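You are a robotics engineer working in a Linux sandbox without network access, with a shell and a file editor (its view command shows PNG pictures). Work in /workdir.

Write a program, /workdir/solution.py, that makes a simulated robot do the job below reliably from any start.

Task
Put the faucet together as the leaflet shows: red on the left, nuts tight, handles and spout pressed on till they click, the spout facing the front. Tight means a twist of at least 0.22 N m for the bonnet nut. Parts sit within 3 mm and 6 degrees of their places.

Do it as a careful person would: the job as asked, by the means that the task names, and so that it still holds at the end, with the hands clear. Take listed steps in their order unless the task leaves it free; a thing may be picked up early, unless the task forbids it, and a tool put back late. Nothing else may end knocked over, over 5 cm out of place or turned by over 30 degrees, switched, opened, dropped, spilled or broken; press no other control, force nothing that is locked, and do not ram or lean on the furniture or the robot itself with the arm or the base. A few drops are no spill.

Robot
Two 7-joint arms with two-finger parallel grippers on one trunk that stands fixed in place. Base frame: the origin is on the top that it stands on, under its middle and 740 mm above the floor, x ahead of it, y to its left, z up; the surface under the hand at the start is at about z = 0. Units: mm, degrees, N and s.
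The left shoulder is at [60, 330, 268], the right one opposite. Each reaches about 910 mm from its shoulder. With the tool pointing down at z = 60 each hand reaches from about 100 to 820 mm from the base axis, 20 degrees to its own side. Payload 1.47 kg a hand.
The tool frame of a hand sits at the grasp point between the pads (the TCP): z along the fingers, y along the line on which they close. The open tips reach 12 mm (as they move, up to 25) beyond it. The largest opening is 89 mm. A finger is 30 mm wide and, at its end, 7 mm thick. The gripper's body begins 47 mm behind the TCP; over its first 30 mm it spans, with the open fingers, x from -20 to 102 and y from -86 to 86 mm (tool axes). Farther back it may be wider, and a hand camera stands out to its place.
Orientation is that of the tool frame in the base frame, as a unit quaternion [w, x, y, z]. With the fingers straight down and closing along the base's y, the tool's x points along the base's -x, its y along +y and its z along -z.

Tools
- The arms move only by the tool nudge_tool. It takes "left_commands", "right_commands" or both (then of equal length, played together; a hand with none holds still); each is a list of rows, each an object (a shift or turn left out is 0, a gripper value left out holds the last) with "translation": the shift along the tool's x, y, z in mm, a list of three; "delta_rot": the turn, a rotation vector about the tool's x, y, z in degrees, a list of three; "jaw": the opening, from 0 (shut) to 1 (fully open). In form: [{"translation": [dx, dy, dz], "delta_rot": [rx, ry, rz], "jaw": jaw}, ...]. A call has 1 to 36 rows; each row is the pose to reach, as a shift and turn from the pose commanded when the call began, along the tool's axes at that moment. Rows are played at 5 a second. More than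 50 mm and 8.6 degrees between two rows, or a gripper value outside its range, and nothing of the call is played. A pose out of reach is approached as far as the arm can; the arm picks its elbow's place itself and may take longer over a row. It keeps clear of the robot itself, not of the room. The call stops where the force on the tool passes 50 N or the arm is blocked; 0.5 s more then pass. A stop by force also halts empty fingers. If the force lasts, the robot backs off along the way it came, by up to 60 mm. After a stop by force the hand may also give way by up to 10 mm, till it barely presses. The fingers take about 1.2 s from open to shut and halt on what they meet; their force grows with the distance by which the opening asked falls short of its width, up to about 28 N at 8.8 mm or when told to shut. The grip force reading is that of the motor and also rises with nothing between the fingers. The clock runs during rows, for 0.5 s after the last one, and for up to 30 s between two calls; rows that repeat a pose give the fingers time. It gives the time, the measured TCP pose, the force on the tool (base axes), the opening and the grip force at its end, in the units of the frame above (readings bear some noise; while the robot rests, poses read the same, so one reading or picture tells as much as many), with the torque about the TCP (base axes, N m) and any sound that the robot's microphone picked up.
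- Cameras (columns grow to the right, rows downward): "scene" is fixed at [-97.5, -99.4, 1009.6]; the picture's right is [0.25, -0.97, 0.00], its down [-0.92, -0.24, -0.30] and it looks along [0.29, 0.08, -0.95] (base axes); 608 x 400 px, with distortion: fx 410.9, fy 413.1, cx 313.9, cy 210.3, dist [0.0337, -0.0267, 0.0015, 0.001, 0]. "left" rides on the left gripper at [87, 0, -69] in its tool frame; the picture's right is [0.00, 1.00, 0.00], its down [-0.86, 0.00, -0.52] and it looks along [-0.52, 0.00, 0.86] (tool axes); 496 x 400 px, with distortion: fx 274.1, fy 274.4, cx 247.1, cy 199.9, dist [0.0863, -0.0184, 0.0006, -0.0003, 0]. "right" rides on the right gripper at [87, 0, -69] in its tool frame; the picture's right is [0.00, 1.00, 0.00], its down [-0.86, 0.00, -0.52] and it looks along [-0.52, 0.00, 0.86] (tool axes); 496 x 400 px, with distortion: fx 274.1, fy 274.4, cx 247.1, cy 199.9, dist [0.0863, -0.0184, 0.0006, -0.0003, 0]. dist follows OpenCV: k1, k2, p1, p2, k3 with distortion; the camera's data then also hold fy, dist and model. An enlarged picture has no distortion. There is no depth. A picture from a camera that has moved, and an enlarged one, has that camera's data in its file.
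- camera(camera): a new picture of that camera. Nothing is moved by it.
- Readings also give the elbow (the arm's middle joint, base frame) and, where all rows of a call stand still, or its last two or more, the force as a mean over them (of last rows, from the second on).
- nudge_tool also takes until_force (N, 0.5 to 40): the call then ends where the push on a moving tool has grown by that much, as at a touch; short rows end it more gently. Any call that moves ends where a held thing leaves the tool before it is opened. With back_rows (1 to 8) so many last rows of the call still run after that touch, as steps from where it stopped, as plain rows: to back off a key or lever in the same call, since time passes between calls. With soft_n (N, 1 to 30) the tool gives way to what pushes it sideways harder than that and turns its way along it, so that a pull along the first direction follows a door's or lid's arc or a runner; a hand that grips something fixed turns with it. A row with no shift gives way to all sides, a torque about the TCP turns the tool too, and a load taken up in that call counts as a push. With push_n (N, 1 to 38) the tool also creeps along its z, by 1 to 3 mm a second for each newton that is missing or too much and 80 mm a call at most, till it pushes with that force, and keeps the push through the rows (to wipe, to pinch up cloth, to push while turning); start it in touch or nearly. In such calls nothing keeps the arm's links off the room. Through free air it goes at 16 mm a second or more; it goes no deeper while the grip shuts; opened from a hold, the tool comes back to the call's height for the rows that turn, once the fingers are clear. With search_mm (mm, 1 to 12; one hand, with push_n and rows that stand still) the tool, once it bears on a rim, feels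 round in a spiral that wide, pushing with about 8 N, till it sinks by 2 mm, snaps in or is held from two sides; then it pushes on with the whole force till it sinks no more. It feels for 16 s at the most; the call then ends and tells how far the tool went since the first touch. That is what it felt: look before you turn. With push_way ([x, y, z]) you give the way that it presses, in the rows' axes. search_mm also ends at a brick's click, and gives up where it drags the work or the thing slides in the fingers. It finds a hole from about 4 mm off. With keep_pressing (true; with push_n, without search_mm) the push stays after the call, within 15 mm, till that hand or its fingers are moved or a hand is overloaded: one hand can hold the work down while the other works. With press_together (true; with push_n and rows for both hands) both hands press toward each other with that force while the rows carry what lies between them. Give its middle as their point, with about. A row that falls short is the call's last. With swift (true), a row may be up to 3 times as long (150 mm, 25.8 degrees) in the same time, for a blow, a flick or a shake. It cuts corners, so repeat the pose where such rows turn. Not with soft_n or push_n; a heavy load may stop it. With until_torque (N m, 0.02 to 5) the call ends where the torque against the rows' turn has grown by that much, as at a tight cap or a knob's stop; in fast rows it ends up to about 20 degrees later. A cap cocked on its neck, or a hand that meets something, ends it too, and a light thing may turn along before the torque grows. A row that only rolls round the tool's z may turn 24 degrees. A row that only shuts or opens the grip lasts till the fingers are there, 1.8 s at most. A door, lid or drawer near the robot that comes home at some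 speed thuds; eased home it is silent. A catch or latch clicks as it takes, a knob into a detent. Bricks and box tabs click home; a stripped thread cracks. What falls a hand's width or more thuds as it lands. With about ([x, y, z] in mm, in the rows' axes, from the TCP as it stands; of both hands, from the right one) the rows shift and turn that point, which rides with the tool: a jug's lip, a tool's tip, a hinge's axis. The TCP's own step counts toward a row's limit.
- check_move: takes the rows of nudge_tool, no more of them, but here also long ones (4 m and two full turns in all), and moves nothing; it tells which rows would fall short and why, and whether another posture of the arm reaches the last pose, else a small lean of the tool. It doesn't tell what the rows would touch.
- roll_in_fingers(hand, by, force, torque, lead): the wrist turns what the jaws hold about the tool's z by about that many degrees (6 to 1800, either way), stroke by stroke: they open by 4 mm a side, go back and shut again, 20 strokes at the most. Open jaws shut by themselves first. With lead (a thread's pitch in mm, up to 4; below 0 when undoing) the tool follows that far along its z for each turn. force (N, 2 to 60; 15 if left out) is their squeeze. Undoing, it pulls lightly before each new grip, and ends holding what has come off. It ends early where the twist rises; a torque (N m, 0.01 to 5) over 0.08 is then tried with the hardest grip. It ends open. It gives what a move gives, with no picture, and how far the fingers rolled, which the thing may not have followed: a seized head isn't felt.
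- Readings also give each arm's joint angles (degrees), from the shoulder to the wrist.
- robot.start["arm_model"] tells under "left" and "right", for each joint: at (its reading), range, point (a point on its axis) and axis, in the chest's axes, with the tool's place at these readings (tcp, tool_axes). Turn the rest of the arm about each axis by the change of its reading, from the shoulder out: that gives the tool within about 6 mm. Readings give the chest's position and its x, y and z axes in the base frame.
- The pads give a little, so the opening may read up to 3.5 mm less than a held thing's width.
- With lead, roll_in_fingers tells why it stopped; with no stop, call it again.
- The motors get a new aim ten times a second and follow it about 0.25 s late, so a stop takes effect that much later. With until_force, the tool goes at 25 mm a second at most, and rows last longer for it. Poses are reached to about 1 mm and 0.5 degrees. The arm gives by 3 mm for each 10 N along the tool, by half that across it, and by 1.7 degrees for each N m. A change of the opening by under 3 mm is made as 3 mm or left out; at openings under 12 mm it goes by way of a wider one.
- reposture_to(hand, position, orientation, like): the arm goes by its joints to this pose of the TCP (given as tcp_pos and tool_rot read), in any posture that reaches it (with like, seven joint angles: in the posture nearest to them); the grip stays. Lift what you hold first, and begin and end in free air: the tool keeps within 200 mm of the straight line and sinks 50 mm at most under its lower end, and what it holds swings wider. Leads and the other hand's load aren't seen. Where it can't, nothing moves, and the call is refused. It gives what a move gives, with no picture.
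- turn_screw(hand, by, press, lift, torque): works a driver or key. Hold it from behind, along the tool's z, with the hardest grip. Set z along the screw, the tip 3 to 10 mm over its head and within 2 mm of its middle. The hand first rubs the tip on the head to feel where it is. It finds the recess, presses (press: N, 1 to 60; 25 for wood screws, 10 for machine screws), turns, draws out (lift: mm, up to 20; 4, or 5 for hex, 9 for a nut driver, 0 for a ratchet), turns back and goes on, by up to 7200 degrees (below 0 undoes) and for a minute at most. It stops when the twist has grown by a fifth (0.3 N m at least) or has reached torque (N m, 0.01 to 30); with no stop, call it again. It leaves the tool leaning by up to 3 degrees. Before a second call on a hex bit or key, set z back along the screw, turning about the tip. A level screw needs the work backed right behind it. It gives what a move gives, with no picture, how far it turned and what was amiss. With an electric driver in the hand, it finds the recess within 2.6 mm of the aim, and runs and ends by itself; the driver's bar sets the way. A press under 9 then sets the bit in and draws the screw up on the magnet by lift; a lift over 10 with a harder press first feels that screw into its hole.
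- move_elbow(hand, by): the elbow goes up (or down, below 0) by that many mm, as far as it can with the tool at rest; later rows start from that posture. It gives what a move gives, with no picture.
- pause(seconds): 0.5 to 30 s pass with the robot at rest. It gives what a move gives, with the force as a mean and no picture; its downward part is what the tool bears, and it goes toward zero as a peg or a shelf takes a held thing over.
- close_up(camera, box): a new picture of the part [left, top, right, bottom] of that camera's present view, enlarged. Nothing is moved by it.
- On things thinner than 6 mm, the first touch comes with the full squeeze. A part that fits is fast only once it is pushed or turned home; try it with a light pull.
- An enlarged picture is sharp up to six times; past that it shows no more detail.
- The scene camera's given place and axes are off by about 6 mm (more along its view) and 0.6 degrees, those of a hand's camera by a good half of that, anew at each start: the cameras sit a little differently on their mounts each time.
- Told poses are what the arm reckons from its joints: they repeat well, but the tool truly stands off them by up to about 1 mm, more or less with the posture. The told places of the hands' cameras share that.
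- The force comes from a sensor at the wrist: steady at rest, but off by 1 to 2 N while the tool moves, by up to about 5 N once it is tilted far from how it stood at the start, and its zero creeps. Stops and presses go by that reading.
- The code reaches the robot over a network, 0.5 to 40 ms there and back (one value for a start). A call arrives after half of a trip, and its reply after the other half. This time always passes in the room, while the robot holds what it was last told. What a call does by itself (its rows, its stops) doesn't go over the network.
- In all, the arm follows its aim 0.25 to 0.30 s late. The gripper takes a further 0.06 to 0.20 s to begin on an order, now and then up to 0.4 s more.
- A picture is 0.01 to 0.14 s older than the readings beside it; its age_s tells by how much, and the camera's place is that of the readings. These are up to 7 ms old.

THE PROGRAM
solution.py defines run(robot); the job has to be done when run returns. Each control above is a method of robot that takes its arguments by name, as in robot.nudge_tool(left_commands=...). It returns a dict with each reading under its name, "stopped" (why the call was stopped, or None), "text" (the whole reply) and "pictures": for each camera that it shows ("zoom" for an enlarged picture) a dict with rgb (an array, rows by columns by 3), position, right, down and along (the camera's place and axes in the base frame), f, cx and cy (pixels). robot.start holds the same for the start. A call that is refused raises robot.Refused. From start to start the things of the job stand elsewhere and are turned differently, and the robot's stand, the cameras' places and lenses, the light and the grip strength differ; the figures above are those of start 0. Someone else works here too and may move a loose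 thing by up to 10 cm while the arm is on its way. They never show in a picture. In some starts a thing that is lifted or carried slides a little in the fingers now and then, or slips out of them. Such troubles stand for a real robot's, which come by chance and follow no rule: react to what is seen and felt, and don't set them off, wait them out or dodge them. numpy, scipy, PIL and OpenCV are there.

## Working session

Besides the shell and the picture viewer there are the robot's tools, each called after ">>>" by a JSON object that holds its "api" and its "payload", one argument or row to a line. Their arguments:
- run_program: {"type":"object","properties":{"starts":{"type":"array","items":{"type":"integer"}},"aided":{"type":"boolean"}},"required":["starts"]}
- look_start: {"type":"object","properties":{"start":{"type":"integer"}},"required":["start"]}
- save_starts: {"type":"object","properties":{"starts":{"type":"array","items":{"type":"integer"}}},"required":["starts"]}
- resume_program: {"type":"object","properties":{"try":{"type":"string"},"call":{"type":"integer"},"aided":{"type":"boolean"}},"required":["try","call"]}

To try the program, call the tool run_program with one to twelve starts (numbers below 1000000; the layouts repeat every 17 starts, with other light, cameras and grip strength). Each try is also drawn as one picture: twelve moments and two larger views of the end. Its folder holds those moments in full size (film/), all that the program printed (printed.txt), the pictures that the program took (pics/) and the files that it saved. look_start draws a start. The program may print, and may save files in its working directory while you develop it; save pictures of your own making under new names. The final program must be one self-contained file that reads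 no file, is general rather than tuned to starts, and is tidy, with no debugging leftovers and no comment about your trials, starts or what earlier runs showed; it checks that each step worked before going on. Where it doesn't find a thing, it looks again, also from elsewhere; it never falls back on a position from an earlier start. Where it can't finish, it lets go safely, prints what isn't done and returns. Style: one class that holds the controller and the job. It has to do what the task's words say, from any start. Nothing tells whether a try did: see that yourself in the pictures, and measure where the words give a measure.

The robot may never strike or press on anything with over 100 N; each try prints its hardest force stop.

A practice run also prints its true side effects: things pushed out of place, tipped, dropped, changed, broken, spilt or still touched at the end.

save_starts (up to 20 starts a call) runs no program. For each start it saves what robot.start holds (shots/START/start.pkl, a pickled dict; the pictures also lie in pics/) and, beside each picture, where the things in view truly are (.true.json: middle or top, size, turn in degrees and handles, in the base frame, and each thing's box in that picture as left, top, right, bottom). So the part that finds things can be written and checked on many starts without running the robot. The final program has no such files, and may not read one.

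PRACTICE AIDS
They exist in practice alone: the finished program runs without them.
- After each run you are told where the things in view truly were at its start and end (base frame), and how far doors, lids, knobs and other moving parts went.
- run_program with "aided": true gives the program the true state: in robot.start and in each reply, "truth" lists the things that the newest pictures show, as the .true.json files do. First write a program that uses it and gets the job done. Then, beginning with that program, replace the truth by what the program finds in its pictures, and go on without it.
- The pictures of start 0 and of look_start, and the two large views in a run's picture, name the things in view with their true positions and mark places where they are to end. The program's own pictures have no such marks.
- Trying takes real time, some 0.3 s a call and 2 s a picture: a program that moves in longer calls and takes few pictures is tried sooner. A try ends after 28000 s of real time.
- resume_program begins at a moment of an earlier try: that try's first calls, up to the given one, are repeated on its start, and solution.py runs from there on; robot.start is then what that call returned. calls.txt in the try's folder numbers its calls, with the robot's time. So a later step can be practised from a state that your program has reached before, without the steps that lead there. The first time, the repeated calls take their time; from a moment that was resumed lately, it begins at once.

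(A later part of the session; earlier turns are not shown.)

```bash
cd /workdir && cat src/d_find.py
```

```text
    # ------------------------------------------------------------ finding things

    @staticmethod
    def view_of(point, away, yaw, lean):
        """The tool pose from which the camera has a point well in its picture."""
        sight = CAMERA_IN_TOOL + away * carry(turn(y=-18), UP)
        return shift(*point) @ turn(z=yaw) @ turn(y=lean) @ DOWN @ shift(*-sight)

    def look_from(self, x, y, lean):
        """Takes the hand high over a place on its own side. Tells if it got there."""
        point = np.array([x, y * SIDE[self.hand], 0])
        view = self.view_of(point, 490, 180 + 0.4 * bearing(point - self.shoulder(self.hand)), lean)
        return self.gets_to(view, FULL_OPENING)

    def blobs(self, shot, mask, z, least, most):
        """Places at a height of the patches over the bench whose area lies between two limits."""
        _, _, facts, middles = cv2.connectedComponentsWithStats(mask.astype(np.uint8))
        points = self.point_at(shot, middles[1:], z)
        areas = facts[1:, cv2.CC_STAT_AREA] * (self.project(shot, points)[1] / shot.f) ** 2
        return points[(areas > least) & (areas < most) & (abs(points[:, 0] - 350) < 380) & (abs(points[:, 1]) < 800)]

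    def unexplained(self, shot, colour):
        """A colour's mask over the bench, less the robot and the pieces of known things that may show it."""
        mask = np.zeros(shot.rgb.shape[:2], np.float32)
        bench = cv2.findNonZero(cv2.erode(self.layer(shot, "mat"), np.ones((9, 9))))
        if bench is not None:
            mask = cv2.fillConvexPoly(mask, cv2.convexHull(bench), 1) * self.layer(shot, colour)
        pieces = [carry(shot.tool, box_skin(pose, half + 2, 20)) for pose, half in finger_boxes(shot.opening)]
        for thing in self.things():
            first = len(thing.shape.boxes) if colour in getattr(thing.shape, "sets_off", ()) else 0
            pieces += [carry(thing.pose, piece) for piece in thing.shape.pieces[first:]]
        for piece in pieces:
            pixels, depth = self.project(shot, piece)
            if (depth > 25).sum() > 2:
                hull = cv2.convexHull(np.round(pixels[depth > 25]).astype(np.int32))
                cv2.polylines(cv2.fillConvexPoly(mask, hull, 0), [hull], True, 0, 5)
        mask = cv2.morphologyEx(mask, cv2.MORPH_OPEN, np.ones((3, 3)))
        _, labels, facts, _ = cv2.connectedComponentsWithStats(mask.astype(np.uint8))
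        arms = (facts[:, cv2.CC_STAT_AREA] > (70 * shot.f / shot.pose[2, 3]) ** 2) & (colour == "white")
        return mask * ~arms[labels]

    def spots(self, shots, colour, heights, size, least):
        """Free places over the bench at which the shots show a patch of a colour, the plainest first."""
        points = grid(span(-30, 730, 4), span(-800, 800, 4), heights).reshape(401, -1, 3)
        votes, views = 0, 0
        for shot in shots:
            mask, pixels = self.unexplained(shot, colour), self.project(shot, points)[0]
            votes += self.sample(cv2.GaussianBlur(mask, (0, 0), size * shot.f / shot.pose[2, 3]), pixels)
            views += self.sample(np.ones_like(mask), pixels)
        votes = votes / np.maximum(views, min(len(shots), 3))
        points, votes, found = points[votes > least], votes[votes > least], []
        for thing in self.things():
            votes[distance(thing.shape, thing.pose, points) < 4] = 0
        while votes.any():
            found.append(points[votes.argmax()])
            votes[norm((points - found[-1])[:, :2], axis=1) < 30] = 0
        return found

    def find_body(self):
        """Finds the faucet body by its red and blue dots."""
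        for station in STATIONS:
            self.look_from(*station)
            shot = self.shoot()
            dots = product(*(self.blobs(shot, self.layer(shot, colour), z, 30, 250) for colour, (_, _, z) in DOTS.items()))
            poses = [shift(*red) @ turn(z=bearing(red - blue) - 90) @ inv(shift(*DOTS["red"]))
                     for red, blue in dots if abs(norm(red - blue) - 2 * HOT[1]) < 8]
            score, pose = self.search([shot], BODY, poses, square(3, 1), 1.0)
            if score > 0.5:
                return pose
        raise RuntimeError("the faucet body is not in sight")

    def calibrate(self):
        """Fits the working hand's camera, and the body's place for that hand, to views from all round."""
        hand, rough, shots, pairs = self.hand, self.find_body(), [], []
        self.body.pose = rough
        ahead = 180 + bearing(place_of(rough) - self.shoulder(hand))
        for yaw, x, y, z in CALIBRATION_VIEWS:
            self.travel(shift(*place_of(rough)) @ turn(z=ahead + yaw) @ shift(x, y, z) @ DOWN)
            shot = self.shoot(carry(rough, BODY.edge_points), 14)
            seen = self.search([shot], BODY, [rough], square(14, 1), 1.0)[1]
            shots.append(shot)
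            pairs.append(self.match(shot, BODY, self.fit([shot], BODY, seen, np.array([5, 5, 8, 1, 1, 2])), 0.5, ()))

        def body(x):
            self.lens[hand] = x[:7] * LENS_DOUBT
            return rough @ shift(x[7], x[8]) @ turn(z=x[9])

        x = np.zeros(10)
        for slack in (40.0, 2.0, 0.6):
            x = least_squares(lambda x: np.r_[self.misfit(shots, pairs, body(x), slack), x[:7]], x).x
            pairs = [self.match(shot, BODY, body(x), 0.5, ()) for shot in shots]
        if self.search(shots, BODY, [body(x)], grid(), 0.3)[0] < 0.6:
            raise RuntimeError("the views of the faucet body don't agree")
        self.body.pose = self.body_seen_by[hand] = body(x)

    def note_bench(self, shot):
        """Widens the bench's bounds to the mat that a shot shows."""
        points = grid(span(-200, 1000, 10), span(-1000, 1000, 10)).reshape(201, -1, 3)
        mat = self.sample(self.layer(shot, "mat"), self.project(shot, points)[0])
        points = np.vstack([points[cv2.morphologyEx(mat, cv2.MORPH_OPEN, np.ones((7, 7))) > 0.9], self.bench])
        self.bench = np.array([points.min(0), points.max(0)])

    def find_leaflet(self):
        """The leaflet stands behind the faucet body, and a wall behind the bench: the arms keep clear of both."""
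        x, y, _ = place_of(self.body.pose)
        shots = []
        for aside in (-120, 120):
            self.look_from(x + 170, y * SIDE[self.hand] + aside, 36)
            shots.append(self.shoot())
            self.note_bench(shots[-1])
        self.wall.pose = shift(self.bench[1, 0])
        poses = [shift(x + 200, y) @ turn(z=yaw) for yaw in range(-24, 25, 4)]
        pose = self.search(shots, LEAFLET, poses, grid(span(-130, 200, 8), span(-350, 350, 20)), 1.0)[1]
        poses = [pose @ turn(z=yaw) for yaw in range(-4, 5)]
        score, pose = self.search(shots, LEAFLET, poses, grid(span(-12, 12, 2), span(-30, 30, 3)), 1.0)
        if score < 0.4:
            raise RuntimeError("the leaflet is not in sight")
        self.leaflet.pose = pose

    def find_block(self, shot):
        wood = cv2.morphologyEx(self.layer(shot, "wood"), cv2.MORPH_OPEN, np.ones((5, 5)))
        for x, y, _ in self.blobs(shot, cv2.morphologyEx(wood, cv2.MORPH_CLOSE, np.ones((25, 25))), 28, 14000, 40000):
            poses = [shift(x, y) @ turn(z=yaw) for yaw in range(0, 360, 3)]
            pose = self.fit([shot], BLOCK, self.search([shot], BLOCK, poses, square(30, 3), 3.0)[1], STANDING)
            score, pose = self.search([shot], BLOCK, [pose, pose @ turn(z=180)], grid(), 1.0)
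            if score > 0.65:
                self.note_block(pose)

    def in_block(self, part):
        return (part.stand is not None and self.block.pose is not None and part.pose is not None
                and upright(part.pose) and part.pose[2, 3] < 20)

    def note_block(self, pose):
        """What stands in the block goes along with it."""
        for part in filter(self.in_block, self.parts):
            part.pose = pose @ inv(self.block.pose) @ part.pose
        self.block.pose = pose

    def missing(self):
        return [part for part in self.parts if part.pose is None]

    def locate(self, shots, part, pose, reach=0.0, doubt=STANDING):
        """Searches round a pose for a part and fits it there: (likeness, pose)."""
        screens = self.screens(part)
        yaws = {0: [0], 90: range(-45, 45, 9), 360: range(-8, 9, 4)}[part.shape.period] if reach else [0]
        options = {"screens": screens, "open_hole": upright(pose) and pose[2, 3] < 10}
        poses = [shift(*place_of(pose)) @ turn(z=yaw) @ shift(*-place_of(pose)) @ pose for yaw in yaws]
        pose = self.search(shots, part.shape, poses, square(reach, 1.5), 1.0, **options)[1]
        doubt = doubt * (1, 1, 1, 1, 1, bool(part.shape.period) or not upright(pose))
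        pose = self.fit(shots, part.shape, pose, doubt, screens=screens)
        return self.search(shots, part.shape, [pose], grid(), 0.5, **options)

    def is_free(self, part, pose):
        """Whether a part could be at this pose without lying inside something else."""
        cones = part.shape.cones
        cores = carry(pose, cones[:, :3] + cones[:, 3:6] * cones[:, 6:7] / 2)
        return self.clearance(cores, self.things(but=[part]), 0) > -2

    def identify(self, spot):
        """Takes a close look at a spot and notes the missing part that stands there."""
        shot = self.shoot(spot, 55)
        kinds = {id(part.shape): part for part in sorted(self.parts[-3::-1], key=lambda part: part.pose is None)}
        score, pose, part = max((self.locate([shot], part, shift(*spot[:2]), 24) + (part,) for part in kinds.values()),
                                key=lambda found: found[0])
        if score > 0.66 and part.pose is None and self.is_free(part, pose):
            part.pose = pose

    def lean_in_hole(self, shots, part, pose):
        """Fits a part that leans in a hole, given its upright pose there: (likeness, pose)."""
        hole, screens = pose @ shift(z=11), self.screens(part)
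        yaws = grid(zs=span(-12, 12, 1.5) if part.shape.period else (0,))
        most = 3 if part.shape.period else 6
        for leans, blur in ((square(most, 1.2), 1.2), (yaws, 1.0), (square(0.8, 0.4), 0.5)):
            poses = [about(hole, turn(*lean)) @ pose for lean in leans]
            pose = self.search(shots, part.shape, poses, square(0.5, 0.5), blur, screens=screens)[1]
        pose = self.fit(shots, part.shape, pose, LEANING, hole, screens, (1.0, 0.5))
        return self.search(shots, part.shape, [pose], grid(), 0.5, screens=screens)

    def find_in_block(self, part, shot):
        pose = self.block.pose @ part.stand
        if self.frames(shot, carry(pose, part.shape.skin)):
            score, pose = self.lean_in_hole([self.shoot(carry(pose, part.shape.skin), 15)], part, pose)
            part.pose = pose if score > (0.45 if part is self.spout else 0.62) else None

    def frames(self, shot, points):
        """Whether all these points lie inside a shot."""
        pixels = self.project(shot, points)[0]
        return (pixels > 0).all() and (pixels < shot.rgb.shape[1::-1]).all()

    def glance(self):
        """A wide shot. It forgets loose things that have left their places, and notes those that stand in it."""
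        shot = self.shoot()
        self.note_bench(shot)
        for thing in [self.block] + [part for part in self.parts if not part.placed]:
            if thing.pose is not None:
                pixels = self.project(shot, carry(thing.pose, thing.shape.skin[None]))[0]
                if self.sample(self.layer(shot, "mat"), pixels).mean() > 0.93:
                    thing.pose = None
        if self.missing():
            self.find_block(shot)
        for part in (self.spout, self.rod):
            if part.pose is None and self.block.pose is not None:
                self.find_in_block(part, shot)
        for spot in self.spots([shot], "odd", [20], 8, 0.3)[:14]:
            if any(part.pose is None for part in self.parts[:-2]) and self.frames(shot, spot + square(25, 50)):
                self.identify(spot)
        return shot

    def views(self, hand, point, away, side):
        """Tool poses for a slanting view of a point from about this side, well away from the other arm."""
        back = 180 + bearing(point - self.shoulder(hand))
        for around, slant in ((side, 28), (side - 35, 28), (side + 35, 28), (side, 12), (side / 3, 42), (180 + side / 3, 20)):
            tip = about(shift(*point) @ turn(z=back + around), turn(y=slant))
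            if self.clearance(carry(tip, point + grid(zs=span(100, away, 20))), [self.stands, self.leaflet]) < 15:
                continue
            poses = {yaw: tip @ self.view_of(point, away, back + yaw, 18) for yaw in range(-120, 121, 30)}
            for _, pose in sorted(poses.items(), key=lambda each: lean_of(each[1]) + 0.2 * abs(each[0])):
                if (self.from_other_arm(hand, place_of(pose)) > 300 and self.room(pose, FULL_OPENING, self.things()) > 25
                        and self.reaches(hand, pose)):
                    yield pose

    def circle_round(self, point, away, sides=(-120, 0, 120)):
        """Takes a hand to views of a point from several sides, and yields at each."""
        def choice(hand):
            return sum(len(list(islice(self.views(hand, point, away, side), 6))) for side in sides), hand == self.hand

        self.use(max(HANDS, key=choice))
        for side in sides:
            if any(self.gets_to(view, FULL_OPENING) for view in islice(self.views(self.hand, point, away, side), 0, 24, 2)):
                yield

    def fallen_pose(self, shots, part, spot):
        """The likeliest pose of a fallen part whose key piece is near a spot: (likeness, pose)."""
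        shape, (_, key_z) = part.shape, part.shape.key
        core, screens = getattr(shape, "stem", shape), self.screens(part)
        reach = 15 if shape.radius < 45 else 9
        offsets = grid(span(-reach, reach, 3), span(-reach, reach, 3), span(0, 24, 3))
        found = []
        for tilt, spin in product(shape.rests, range(0, 90, 15) if shape.period == 90 else [0]):
            yaws = range(0, 360, 15 if shape.radius < 45 else 8) if tilt % 180 else [0]
            lying = turn(y=tilt) @ turn(z=spin) @ shift(z=-key_z)
            z = max(spot[2] - 18, -carry(lying, core.skin)[:, 2].min())
            poses = [shift(spot[0], spot[1], z) @ turn(z=yaw) @ lying for yaw in yaws]
            found.append(self.search(shots, core, poses, offsets, 1.5))
        best = (0.0, None)
        for _, pose in sorted(found, key=lambda each: -each[0])[:3]:
            if core is not shape:
                pose = self.polish(shots, core, pose, screens)
                rolls = [pose @ turn(z=roll) for roll in range(0, 360, 3)]
                rolls = [roll for roll in rolls if (roll @ NOZZLE)[2, 3] > -5]
                pose = self.search(shots, shape, rolls or [pose], grid(*[span(-3, 3, 1.5)] * 3), 1.5)[1]
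            score, pose = self.locate(shots, part, self.polish(shots, shape, pose, screens), doubt=FALLEN)
            skin = carry(pose, shape.skin)
            afloat = self.clearance(skin, screens, skin[:, 2].min())
            if afloat < 4 and self.is_free(part, pose):
                best = max(best, (score, pose), key=lambda each: each[0])
        return best

    def examine(self, part, spot):
        """Looks at a spot from three sides, and notes the part if it rests there in any way."""
        size = part.shape.radius * (1 if part.shape.radius < 45 else 1.5) + 20
        shots = [self.shoot(spot, size) for _ in self.circle_round(spot, 330)]
        score, pose = self.fallen_pose(shots, part, spot) if len(shots) > 1 else (0, None)
        part.pose = pose if score > 0.45 else None

    def find_fallen(self, part, shots):
        """Examines the places where the wide shots hint at a missing part. Chrome shines white on the block."""
        key, size = part.shape.key[0], 7 if part.shape.radius < 45 else 3
        for colour in [key] + ["white"] * (key == "odd"):
            for spot in self.spots(shots, colour, span(8, 72, 8), size, 0.25)[:3] if part.pose is None else ():
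                if part.pose is None:
                    self.examine(part, spot)

    def look_round(self):
        """Glances over the working hand's side of the bench for as long as parts are missing."""
        return [self.glance() for station in STATIONS if self.missing() and self.look_from(*station)]

    def seek(self, part):
        """Finds a part again: round the place where it was, on its seat, then all over the bench."""
        part.pose = None
        shots = [self.glance() for _ in self.circle_round(part.near * (1, 1, 0), 420)]
        if part.pose is not None and part.stand is None:
            self.examine(part, carry(part.pose, part.shape.key[1] * UP))
        home = self.body.pose @ part.seat
        if part.pose is None and norm((part.near - place_of(home))[:2]) < 80:
            self.measure(part, home, (-150, 40, 150))
        self.find_fallen(part, shots)
        for hand in sorted(HANDS, key=lambda hand: hand != self.hand):
            if part.pose is None:
                self.use(hand)
                self.find_fallen(part, self.look_round())
        if part.pose is None:
            raise RuntimeError("it is not in sight")

    def survey(self, _):
        """Calibrates both cameras at the faucet body and looks over the bench."""
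        for self.hand in HANDS:
            self.go(shift(z=max(0, 360 - self.tool()[2, 3])) @ self.tool(), 40)
        shots = []
        for hand in HANDS:
            self.use(hand)
            if hand not in self.body_seen_by:
                self.calibrate()
            if self.leaflet.pose is None:
                self.find_leaflet()
            shots += self.look_round()
        for part in self.missing():
            self.find_fallen(part, shots)
```

```bash
cd /workdir && cat src/e_plan.py
```

```text
    # ------------------------------------------------------------ choosing a grasp

    @staticmethod
    def resting(part):
        """A part's pose as it is taken: plumb on its foot, well inside the play of its hole, or as it lies."""
        axis = part.pose[:3, 2]
        if upright(part.pose):
            righting = unit(np.cross(axis, UP)) * angle_between(axis, UP) * (1 if part.stand is None else 0.5)
            return about(shift(*carry(part.pose, 12 * UP)), turn(*righting)) @ part.pose
        if part.shape.period:
            return part.pose
        return shift(*place_of(part.pose)) @ turn(z=bearing(axis)) @ turn(y=angle_between(axis, UP))

    @staticmethod
    def upright_grasps(shape, lean):
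        """(Tool pose in the part's frame, width). A leaning tool holds with the low corner of its pads."""
        x, tip, width = shape.grip
        return [(shift(x, 0, tip + 0.12 * lean) @ turn(z=yaw) @ turn(y=angle)
                 @ shift(-8 * np.sign(angle), 0, tip_reach(width)) @ DOWN, width)
                for yaw in range(0, 360, shape.period or 15) for angle in {lean, -lean}]

    def fallen_grasps(self, part):
        """(Tool pose in the part's frame, width), with the pads square to a piece of the part."""
        pose = self.resting(part)
        frames = [(hold @ turn(y=lean), width) for hold, width in part.shape.holds if abs((pose @ hold)[2, 1]) < 0.6
                  for lean in range(0, 360, 10)]
        return [(frame @ shift(corner, 0, tip_reach(width) - depth) @ DOWN, width) for frame, width in frames
                if (pose @ frame)[2, 2] > 0.5 for corner, depth in product((-11, -6, 0, 6, 11), (12, 6.5, 3.5, 2))]

    @staticmethod
    def off_the_mat(tools, width):
        """Which tool poses lean within bounds and keep the finger tips and the camera over the mat."""
        corners = np.vstack([grid((-15, 15), (-width / 2 - 10, width / 2 + 10), tip_reach(width)), (120, 0, -60)])
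        return ((tools[..., 2, :3] @ corners.T).min(-1) + tools[..., 2, 3] > 1.2) & (tools[..., 2, 2] < -0.53)

    @staticmethod
    def weakness(shape, grasp, width):
        """How poorly a grasp holds: by little of the pads, or far from the part's middle."""
        pads = carry(grasp, grid(span(-14, 14, 4), 0, tip_reach(width) - span(1, 22, 3)))
        bite = (distance(shape, np.eye(4), pads) < -0.2 * min(width, 20)).sum()
        return 60 / (1 + bite) + 0.05 * norm(carry(grasp, 14 * UP) - shape.middle)

    @staticmethod
    def times_tried(part, tool):
        return sum(norm((tool - old)[:3, :3]) < 0.5 and norm(place_of(tool - old)) < 15 for old in part.tried)

    def stance(self, hand, tool, width, things):
        """How awkward it is to take or let go at a tool pose, and the opening for it; None if it can't be done."""
        if self.room(tool, width, things) < 1:
            return None
        for gap in (22, 14, 7):
            room = min(self.room(shift(z=up) @ tool @ shift(z=-back), width + gap, things)
                       for up, back in ((0, 0), (15, 0), (35, 0), (70, 0), (0, 50)))
            if room > gap / 7:
                if not all(self.reaches(hand, shift(z=up) @ tool) for up in (0, 80)):
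                    return None
                angles = self.posture(hand, tool)[0]
                cost = (22 - gap) / 2 + max(0, 8 - room) + (angles[6] / 90) ** 2 + ((angles[3] - 122) / 40) ** 4
                return Record(cost=cost + (lean_of(tool) / 15) ** 2, opening=width + gap)
        return None

    def plans(self, part, grasps, goals, drops=(0,)):
        """Ways to take a part and leave it at one of these poses, the firm and easy ones first."""
        things, pose = self.things(but=[part]), self.resting(part)
        goals, itself = np.reshape(goals, (-1, 4, 4)), [Record(shape=part.shape, pose=pose)]
        grasps = [(self.weakness(part.shape, grasp, width) + 8 * self.times_tried(part, pose @ grasp), grasp, width)
                  for grasp, width in grasps
                  if self.off_the_mat(pose @ grasp, width) and self.off_the_mat(goals @ grasp, width).any()]
        grasps.sort(key=lambda each: each[0] + (lean_of(pose @ each[1]) / 25) ** 2)
        picks = (Record(hand=hand, grasp=grasp, width=width, take=take, cost=weakness + take.cost + (hand != self.hand))
                 for weakness, grasp, width in grasps
                 if min(self.room(shift(z=up) @ pose @ grasp, width + gap, itself) for up, gap in ((0, 3), (20, 14))) > 0.5
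                 for hand in HANDS if (take := self.stance(hand, pose @ grasp, width, things)))
        while some := sorted(islice(picks, 96), key=lambda pick: pick.cost):
            for first in range(0, len(some), 8):
                plans = [Record(**vars(pick), leave=leave, goal=goal, drop=drop)
                         for pick, drop in product(some[first:first + 8], drops)
                         for leave, goal in self.endings(pick, goals, drop, things)[:2]]
                yield from sorted(plans, key=lambda plan: plan.cost + plan.leave.cost + plan.drop)

    def endings(self, pick, goals, drop, things):
        """(Stance, goal) of the goals at which a part can be left from a grasp, the easiest first.

        A part that is laid down is best stood up later if it lies across the line from the shoulder.
        """
        goals, ways = goals[self.off_the_mat(goals @ pick.grasp, pick.width)], []
        leans = lean_of(goals @ pick.grasp)
        for goal in goals[leans < leans.min(initial=90) + 0.01]:
            leave = self.stance(pick.hand, shift(z=drop) @ goal @ pick.grasp, pick.width, things)
            if leave:
                leave.cost += 30 * (goal[:3, 2] @ self.from_trunk(place_of(goal)) + 0.2) ** 2
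                ways.append((leave, goal))
        return sorted(ways, key=lambda way: way[0].cost)

    def choose(self, part, plans):
        """The first plan that has a clear way and that the robot itself finds in reach, with a margin; else None."""
        for plan in islice(plans, 30):
            self.use(plan.hand)
            take, leave = self.resting(part) @ plan.grasp, shift(z=plan.drop) @ plan.goal @ plan.grasp
            take = shift(*-8 * self.from_trunk(place_of(take))) @ take
            there = self.way_to(take, plan.take.opening)
            onward = self.routes(take, leave, plan.width, carry(inv(plan.grasp), part.shape.skin),
                                 self.posture(self.hand, take)[0][6])
            if there and any(self.allowed(there + on[:4]) and self.allowed(there + on) for on in onward):
                return plan
        return None

    def plan_to_seat(self, part):
        seats = [self.body.pose @ part.seat @ turn(z=yaw) for yaw in range(0, 360, part.shape.period or 15)]
        drops = (0, 13) if part.shape is COLLAR else (0,)
        for lean in (0, 14, 26, 38):
            plan = self.choose(part, self.plans(part, self.upright_grasps(part.shape, lean), seats, drops))
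            if plan:
                return plan
        self.shove(part)
        raise RuntimeError("it stood where neither hand could take it")

    def shoves(self, part):
        """(Hand, start, end) of level strokes that would push a part, or one end of it, to where it has more room."""
        things, itself = self.things(but=[part]), [Record(shape=part.shape, pose=part.pose)]
        skin, spine = carry(part.pose, part.shape.skin), carry(part.pose, part.shape.spine[:, :3])
        spots = [np.r_[spot[:2], max(skin[:, 2].min(), 0) + 3] for spot in (skin.mean(0), spine[0], spine[-1])]
        ways = circle(1, 0, step=0.26)[0]
        rooms = np.array([[self.clearance(skin + by * way, things, 80) for by in (0, 10, 35, 70)] for way in ways])
        ways = [ways[k] for k in np.argsort(-rooms.sum(1)) if rooms[k].min() > min(rooms[k, 0], 6) - 2]
        for lean, way, spot in product((0, 25, 45), ways, spots):
            for toward, yaw in product(range(0, 360, 45 if lean else 360), range(0, 360, 90)):
                tool = turn(*lean * carry(turn(z=toward), way)) @ turn(z=bearing(way) + yaw) @ DOWN
                tips = carry(tool, self.hand_skin(0))
                tool = shift(*spot - tips[tips[:, 2] < tips[:, 2].min() + 0.5].mean(0)) @ tool
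                poses = [shift(*by * way) @ tool for by in span(40, 0, 8)]
                while self.room(poses[-1], 0, things) > 3 > self.room(poses[-1], 0, itself):
                    poses.append(shift(*-5 * way) @ poses[-1])
                lifts = [pose @ shift(z=-up) for pose in (poses[-1], poses[0]) for up in (0, 30, 70)]
                if all(self.room(pose, 0, things) > 3 for pose in lifts + poses):
                    yield from ((hand, poses[-1], poses[0]) for hand in HANDS
                                if all(self.reaches(hand, pose) for pose in lifts))

    def free_spots(self, part):
        """Some roomy places on the mat, handy to an arm and not far from a part."""
        margin = part.shape.radius + 90
        spots = grid(span(160, 500, 20), span(self.bench[0, 1] + margin, self.bench[1, 1] - margin, 20))
        room = np.min([distance(thing.shape, thing.pose, spots + 15 * UP) for thing in self.things(but=[part])], 0)
        out = np.min([norm((spots - self.shoulder(hand))[:, :2], axis=1) for hand in HANDS], 0)
        merit = np.minimum(room - part.shape.radius, 80) - 0.08 * norm(spots - part.near, axis=1) - 0.15 * abs(out - 450)
        for _ in range(3):
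            if room[merit.argmax()] > part.shape.radius:
                yield spots[merit.argmax()]
            merit[norm(spots - spots[merit.argmax()], axis=1) < 150] = -np.inf

    def rests_for(self, part, tilt):
        """Poses in which a part can be put by: upright, or on its side at this tilt."""
        if part.stand is not None and not tilt:
            yaws = range(0, 360, 20) if self.block.pose is not None else ()
            poses = [self.block.pose @ part.stand @ turn(z=yaw) for yaw in yaws]
            others = self.things(but=[part, self.block])
            return [pose for pose in poses if self.clearance(carry(pose, part.shape.skin), others, 45) >= 45]
        spins = {0: range(0, 360, 15), 90: range(45, 360, 90), 360: (90, 270)}[part.shape.period] if tilt else [0]
        lying = [turn(y=tilt) @ turn(z=spin) @ shift(*-part.shape.middle) for spin in spins]
        height = -carry(lying[0], part.shape.skin)[:, 2].min()
        return [shift(*spot + height * UP) @ turn(z=yaw) @ pose
                for spot in self.free_spots(part) for yaw in range(0, 360, 36) for pose in lying]
```

```bash
cd /workdir && cat src/f_job.py
```

```text
    # ------------------------------------------------------------ taking and leaving

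    def look_again(self, part):
        """Measures a part's pose from just above it."""
        before, part.near = part.pose, carry(part.pose, part.shape.middle)
        wide, close = self.glance(), self.shoot(carry(before, part.shape.skin), 12)
        if self.in_block(part):
            yaws = [self.block.pose @ turn(z=yaw) for yaw in span(-6, 6, 1.5)]
            self.note_block(self.fit([wide], BLOCK, self.search([wide], BLOCK, yaws, square(15, 1.5), 1.5)[1], STANDING))
            score, pose = self.lean_in_hole([close], part, self.block.pose @ part.stand)
        else:
            score, pose = self.locate([close], part, before, 6)
        if score < (0.55 if upright(before) and part is not self.spout else 0.35):
            part.pose = None
            raise RuntimeError("it is no longer where it was")
        part.pose = pose

    def take(self, part, plan):
        """Comes down gently round a part and grips it."""
        part.tried.append(self.resting(part) @ plan.grasp)
        self.travel(shift(z=45) @ part.tried[-1], FULL_OPENING)
        self.look_again(part)
        tool = self.resting(part) @ plan.grasp
        if self.room(tool, plan.take.opening, self.things(but=[part])) < 0:
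            raise RuntimeError("something has come in the way of the hand")
        self.jaws(plan.take.opening)
        self.go(shift(z=45) @ tool)
        self.come_down(tool)
        self.jaws(0)
        self.held = Record(part=part, pose=inv(plan.grasp), width=plan.width)
        self.check_hold()
        if upright(part.pose):
            self.look_at_grip()

    def come_down(self, tool):
        """Lowers the empty hand to a pose, and lifts it again if it meets anything."""
        start = self.aim[self.hand]
        if self.line(tool, 5, until_force=6)["short"] and self.tool()[2, 3] > tool[2, 3] + 2:
            self.go(start)
            raise RuntimeError("the hand met something on its way down")

    def holds(self):
        return self.held is not None and 0.6 * self.held.width < self.opening() < self.held.width + 4

    def check_hold(self):
        if not self.holds():
            raise RuntimeError("it is not in the fingers")
        self.held.part.near = carry(self.tool() @ self.held.pose, self.held.part.shape.middle)

    def held_shots(self):
        """Pictures of the held part: all of it and, of a long one, its key piece."""
        self.check_hold()
        shape, pose = self.held.part.shape, self.tool() @ self.held.pose
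        shots = [self.shoot(carry(pose, shape.skin), 8)]
        return shots + ([self.shoot(carry(pose, shape.key[1] * UP), 24)] if shape.radius > 45 else [])

    def look_at_grip(self):
        """Measures how a part sits between the pads while it still stands on its foot."""
        part, tool, shots = self.held.part, self.tool(), self.held_shots()
        pose = tool @ self.held.pose
        pose[2, 3] = part.pose[2, 3]
        foot = shift(*carry(pose, 12 * UP) - place_of(tool)) @ tool
        slide, lean = (2, 0) if part.stand is None else (0.5, 4.5)
        poses = [about(foot, turn(y=angle)) @ pose for angle in span(-lean, lean, 0.3)]
        screens = self.screens(part)
        pose = self.search(shots, part.shape, poses, square(slide, 0.5), 0.4, screens=screens)[1]
        doubt = np.array([slide, slide, 0, 0.1 * lean, lean, 0])
        self.held.pose = inv(tool) @ self.fit(shots, part.shape, pose, doubt, foot, screens, (1.0, 0.5))

    def look_in_hand(self):
        """Measures how the carried part sits between the pads, where it may have slid or swung."""
        part, shape, tool, shots = self.held.part, self.held.part.shape, self.tool(), self.held_shots()
        pose, pads, screens = tool @ self.held.pose, tool @ shift(z=14), self.screens(part)
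        swings = [about(pads, turn(y=angle)) @ pose for angle in span(-12, 12, 120 / shape.radius)]
        slides = grid(span(-7, 7, 1), (0,), span(-3, 10, 1)) @ tool[:3, :3].T
        slid = self.search(shots, shape, swings, slides, 0.6, screens=screens)[1]
        plumb = upright(part.pose)
        doubt = np.array([3, 0.3, 1, 0.5, 5, bool(shape.period)] if plumb else [3, 0.3, 3, 2, 5, 2])
        guesses = [pose] + [self.fit(shots, shape, start, doubt, pads, screens) for start in (pose, slid)]
        scores = [self.search(shots, shape, [guess], grid(), 0.25, screens=screens)[0] for guess in guesses]
        self.scores = scores, [inv(tool) @ g for g in guesses]
        self.held.pose = inv(tool) @ guesses[np.argmax(np.add(scores, (0.03, 0.05, 0)))]

    def sink(self, tool, step=0.6):
        """Sinks slowly to a pose, or till something is touched. Tells how far the tool stays over it."""
        self.line(shift(z=-1.5) @ tool, step, until_force=2.5)
        self.check_hold()
        return self.tool()[2, 3] - tool[2, 3]

    def push(self, lowest, force):
        """Pushes down step by step and gives way to the sides, to a height, a force or a click. Tells if it clicked."""
        for _ in range(60):
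            load = self.force() - self.unloaded
            if load[2] > force or self.tool()[2, 3] < lowest:
                break
            if "snap" in self.play([shift(*0.12 * load[:2], -1.2) @ self.aim[self.hand]] * 3)["text"]:
                return True
        return False

    def look_at_goal(self, goal, base):
        """The held part's goal on a base as seen from just above, which makes up for the errors of this posture."""
        part, tool, top = self.held.part, self.tool(), base.shape.skin[:, 2].max()
        guides = [base] + [under for under in self.parts[:4] if under.done and norm((under.pose - goal)[:2, 3]) < 10]
        shot = self.shoot(grid(goal[0, 3], goal[1, 3], (top - 6, top + 34)), 22)
        screens = self.screens(part) + [Record(shape=part.shape, pose=tool @ self.held.pose)]
        offsets = square(2.4, 0.15) if base is self.body else square(5, 0.25)
        scores = sum(self.likeness(shot, guide.shape, guide.pose, offsets, 0.3, screens) for guide in guides)
        return shift(*offsets[(scores - 0.06 * (norm(offsets, axis=1) / offsets.max()) ** 2).argmax()]) @ goal

    def feel_way_in(self, goal, entry):
        """Lowers the held part to a goal; where it meets a rim, it tries a little to each side."""
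        height, level, probes = entry + 1, np.inf, [np.zeros(3)]
        while probes:
            probe = probes.pop(0)
            tool = shift(*probe) @ goal @ inv(self.held.pose)
            self.go(shift(z=height + 2.5) @ tool, 10)
            height = self.sink(tool)
            if 1.0 < height < self.held.part.shape.snug:
                self.push(tool[2, 3] - 3, 22)
                self.ease()
                self.look_in_hand()
                height = (self.tool() @ self.held.pose - goal)[2, 3]
            if height < self.held.part.shape.slack:
                return
            if height < level - 3:
                level, goal, probes = height, shift(*probe / 2) @ goal, list(PROBES)
            if len(probes) % 3 == 0:
                self.look_in_hand()
        raise RuntimeError("it doesn't go onto its seat")

    def let_go(self, pose, opening):
        """Opens the hand on a part that now rests at this pose, and draws the hand off it."""
        part, self.held = self.held.part, None
        part.pose = pose
        self.ease()
        self.jaws(opening)
        back = self.tool() @ shift(z=-50)
        rise = carry(pose, part.shape.skin)[:, 2].max() + 20 - carry(back, self.hand_skin(opening))[:, 2].min()
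        self.glide(self.straight(self.tool(), back, 8) + self.straight(back, shift(z=max(rise, 0)) @ back, 15))

    def leave(self, plan, base):
        """Carries the held part to its goal, on a base or else on the mat, and lets go of it there."""
        part = self.held.part
        way = self.resting(part)[:3, 2] if upright(part.pose) else UP
        self.go(shift(*way * (part.shape.entry + 6)) @ self.tool(), 6)
        self.check_hold()
        self.travel(shift(z=part.shape.entry + 50) @ plan.goal @ inv(self.held.pose))
        self.look_in_hand()
        self.unloaded = self.force()
        if base:
            self.feel_way_in(shift(z=plan.drop) @ self.look_at_goal(plan.goal, base), part.shape.entry - plan.drop)
        else:
            self.go(shift(z=20) @ plan.goal @ inv(self.held.pose), 10)
            self.sink(shift(z=-2) @ plan.goal @ inv(self.held.pose))
        self.let_go(plan.goal, plan.leave.opening)

    def put_by(self, plan):
        part = self.held.part
        in_hole = part.stand is not None and upright(plan.goal)
        self.leave(plan, self.block if in_hole else None)
        if in_hole:
            part.stand = inv(self.block.pose) @ plan.goal

    def ease(self):
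        """Takes the load off the hand, so that nothing springs when it opens or lifts."""
        for _ in range(4):
            load = self.force() - self.unloaded
            if norm(load) < 3:
                break
            self.play([shift(*load * (0.12, 0.12, 0.22)) @ self.aim[self.hand]] * 2)

    def stand_up(self, part, most):
        """Sets a fallen part upright, or, if that is more awkward than a limit, first lays it down more handily."""
        shape, grasps = part.shape, self.fallen_grasps(part)
        for tilt, limit in ((shape.rights, most), (shape.side, np.inf), (shape.rights, np.inf)):
            plans = islice(self.plans(part, grasps, self.rests_for(part, tilt)), 60)
            plan = self.choose(part, (plan for plan in plans if plan.cost < limit))
            if plan:
                self.take(part, plan)
                return self.put_by(plan)
        self.shove(part)

    def shove(self, part):
        """Pushes a part that can't be gripped toward the open, with the shut finger tips."""
        for hand, start, end in islice(self.shoves(part), 40):
            self.use(hand)
            above = start @ shift(z=-70)
            way = self.way_to(above)
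            if way and self.allowed(way + [start, end]):
                self.travel(above)
                self.jaws(0)
                self.come_down(start)
                self.line(end, 3, until_force=8)
                part.near, part.pose = carry(self.tool(), tip_reach(0) * UP), None
                back = shift(*3 * unit(place_of(start - end))) @ self.tool()
                return self.glide([back] + self.straight(back, back @ shift(z=-70), 10))
        raise RuntimeError("neither hand can get at it")

    # ------------------------------------------------------------ the steps

    def measure(self, part, home, sides=(-110, 110)):
        """Looks at a part on its seat from some sides and notes its pose."""
        middle, skin = carry(home, part.shape.middle), carry(home, part.shape.skin)
        shots = [self.shoot(skin, 8) for _ in self.circle_round(middle, 300, sides)]
        if not shots:
            raise RuntimeError("no camera gets a view of its seat")
        if part.stand is not None:
            score, pose = self.lean_in_hole(shots, part, home)
        else:
            screens = self.screens(part)
            yaws = [home @ turn(z=yaw) for yaw in (range(-20, 21, 4) if part.shape.period else [0])]
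            pose = self.search(shots, part.shape, yaws, grid(zs=span(-6, 22, 1)), 0.6, screens=screens)[1]
            score, pose = self.locate(shots, part, pose, doubt=np.array([1, 1, 3, 0, 0, 5]))
        part.pose = pose if score > 0.45 else None

    def check_seat(self, part, lower=0.0, most_turn=5.0):
        """Raises unless a part sits at its place. One that is still loose is then put on anew."""
        home = self.body.pose @ part.seat @ shift(z=-lower)
        self.measure(part, home)
        if part.pose is not None:
            off = inv(home) @ part.pose
            if norm(place_of(off)) < 2.6 and abs(turn_of(off)[2]) < most_turn:
                part.pose = home
                return
        part.placed = part.clicked or part.turned > 0
        part.pose = home if part.placed else part.pose
        raise RuntimeError("it doesn't sit at its place")

    def over(self, part, x, tip, opening, sweep=0):
        """An upright tool pose on a fitted part, with room for the hand to turn on by a sweep; else None."""
        spot, things = self.body.pose @ part.seat @ shift(x, 0, tip + tip_reach(opening)), self.things(but=[part])
        tools = [spot @ turn(z=yaw) @ DOWN for yaw in range(0, 360, 15)]
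        for tool in sorted(tools, key=lambda tool: abs(self.posture(self.hand, tool @ turn(z=sweep / 2))[0][6])):
            turned = [tool @ turn(z=angle) for angle in span(0, sweep, 15)]
            if all(self.clearance(carry(pose, HAND_BODY), things) > 12 and self.reaches(self.hand, pose) for pose in turned):
                return tool
        return None

    def tighten(self, part):
        """Runs a bonnet nut down, stroke by stroke, till the wrist feels the twist that is asked."""
        tool, sweep = next(((tool, sweep) for sweep in (180, 120, 60)
                            if (tool := self.over(part, 0, 4, 34, sweep)) is not None), (None, 0))
        if tool is None:
            raise RuntimeError("the hand has no room to turn")
        self.travel(shift(z=45) @ tool, 46)
        self.come_down(shift(z=-part.turned * PITCH / 360) @ tool)
        while part.turned < 2200:
            reply = self.robot.roll_in_fingers(hand=self.hand, by=sweep, lead=PITCH, torque=TIGHT)
            self.state.update(reply)
            self.aim[self.hand] = self.tool()
            part.turned += reply["fingers rolled"]
            if "rose to the torque" in reply["text"]:
                self.go(shift(z=45) @ self.tool(), 10)
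                return
            self.go(shift(z=-min(part.turned * PITCH / 360, 5)) @ tool @ turn(z=sweep / 2))
            self.go(shift(z=-min(part.turned * PITCH / 360, 5)) @ tool)
        raise RuntimeError("it doesn't get tight")

    def press_home(self, part):
        """Presses on a part with the shut finger tips, harder and harder, till it clicks."""
        tool = self.over(part, part.shape.grip[0], part.shape.skin[:, 2].max(), 0)
        if tool is None:
            raise RuntimeError("the hand has no room to press")
        self.travel(shift(z=25) @ tool)
        self.jaws(0)
        self.go(shift(z=10) @ tool)
        self.unloaded = self.force()
        touch = self.line(shift(z=-4) @ tool, 1.5, until_force=4)
        part.clicked = "snap" in touch["text"] or self.push(tool[2, 3] - 8, 41)
        self.ease()
        self.go(shift(z=25) @ self.aim[self.hand], 8)
        if not part.clicked:
            raise RuntimeError("it didn't click")

    def install(self, part):
        if not part.placed:
            self.make_ready(part)
            plan = self.plan_to_seat(part)
            self.take(part, plan)
            self.leave(plan, self.body)
            part.placed = True
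        if part.shape is NUT:
            self.tighten(part)
        elif part.shape.period and not part.clicked:
            self.check_seat(part, most_turn=3.0)
            self.press_home(part)
        self.check_seat(part, THREAD if part.shape is NUT else 0)
        part.done = True

    def make_ready(self, part):
        """Sees to it that a part is known and stands upright."""
        for most in (35, 45, 60, np.inf, np.inf):
            if part.pose is None:
                self.seek(part)
            part.near = carry(part.pose, part.shape.middle)
            if upright(part.pose):
                return
            self.stand_up(part, most)
            part.pose = None
        raise RuntimeError("it doesn't stay upright")

    def recover(self):
        """After a step went wrong: puts down what is held and lifts the hand clear."""
        if self.held and not self.holds():
            self.held.part.pose, width, self.held = None, self.held.width, None
            self.jaws(max(width, self.opening()) + 7)
        lift = shift(z=np.clip(240 - self.tool()[2, 3], 0, 60)) @ self.tool()
        if self.line(lift, 6)["short"]:
            self.go(shift(*30 * self.from_trunk(place_of(lift))) @ lift, 6)
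        if self.held:
            part, pick = self.held.part, Record(hand=self.hand, grasp=inv(self.held.pose), width=self.held.width)
            for goals in (self.rests_for(part, 0), self.rests_for(part, part.shape.side), part.pose):
                for leave, goal in self.endings(pick, np.reshape(goals, (-1, 4, 4)), 0, self.things()):
                    return self.put_by(Record(goal=goal, drop=0, leave=leave))
            self.sink(shift(z=-self.tool()[2, 3]) @ self.tool(), 2)
            self.let_go(self.tool() @ self.held.pose, self.opening() + 7)
            part.pose = None

    def withdraw(self, _):
        self.recover()
        self.park()

    def attempt(self, step, thing):
        """Does a step on a thing, anew from what is then seen and felt if it goes wrong. Tells if it worked."""
        for failures in range(8):
            try:
                if failures:
                    self.recover()
                step(thing)
                return True
            except (RuntimeError, ValueError, self.robot.Refused) as trouble:
                print(f"{thing.name}: {trouble}")
        return False

    def run(self):
        if self.attempt(self.survey, self.body):
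            for part in (self.spout, self.rod):  # fallen, they may lie across the faucet body
                self.attempt(self.make_ready, part)
            for part in self.parts:
                if not self.attempt(self.install, part):
                    break
        self.attempt(self.withdraw, self.stands)
        undone = [part.name for part in self.parts if not part.done]
        print("Not fitted: " + ", ".join(undone) if undone else "The faucet is put together.")


def run(robot):
    FaucetJob(robot).run()
```

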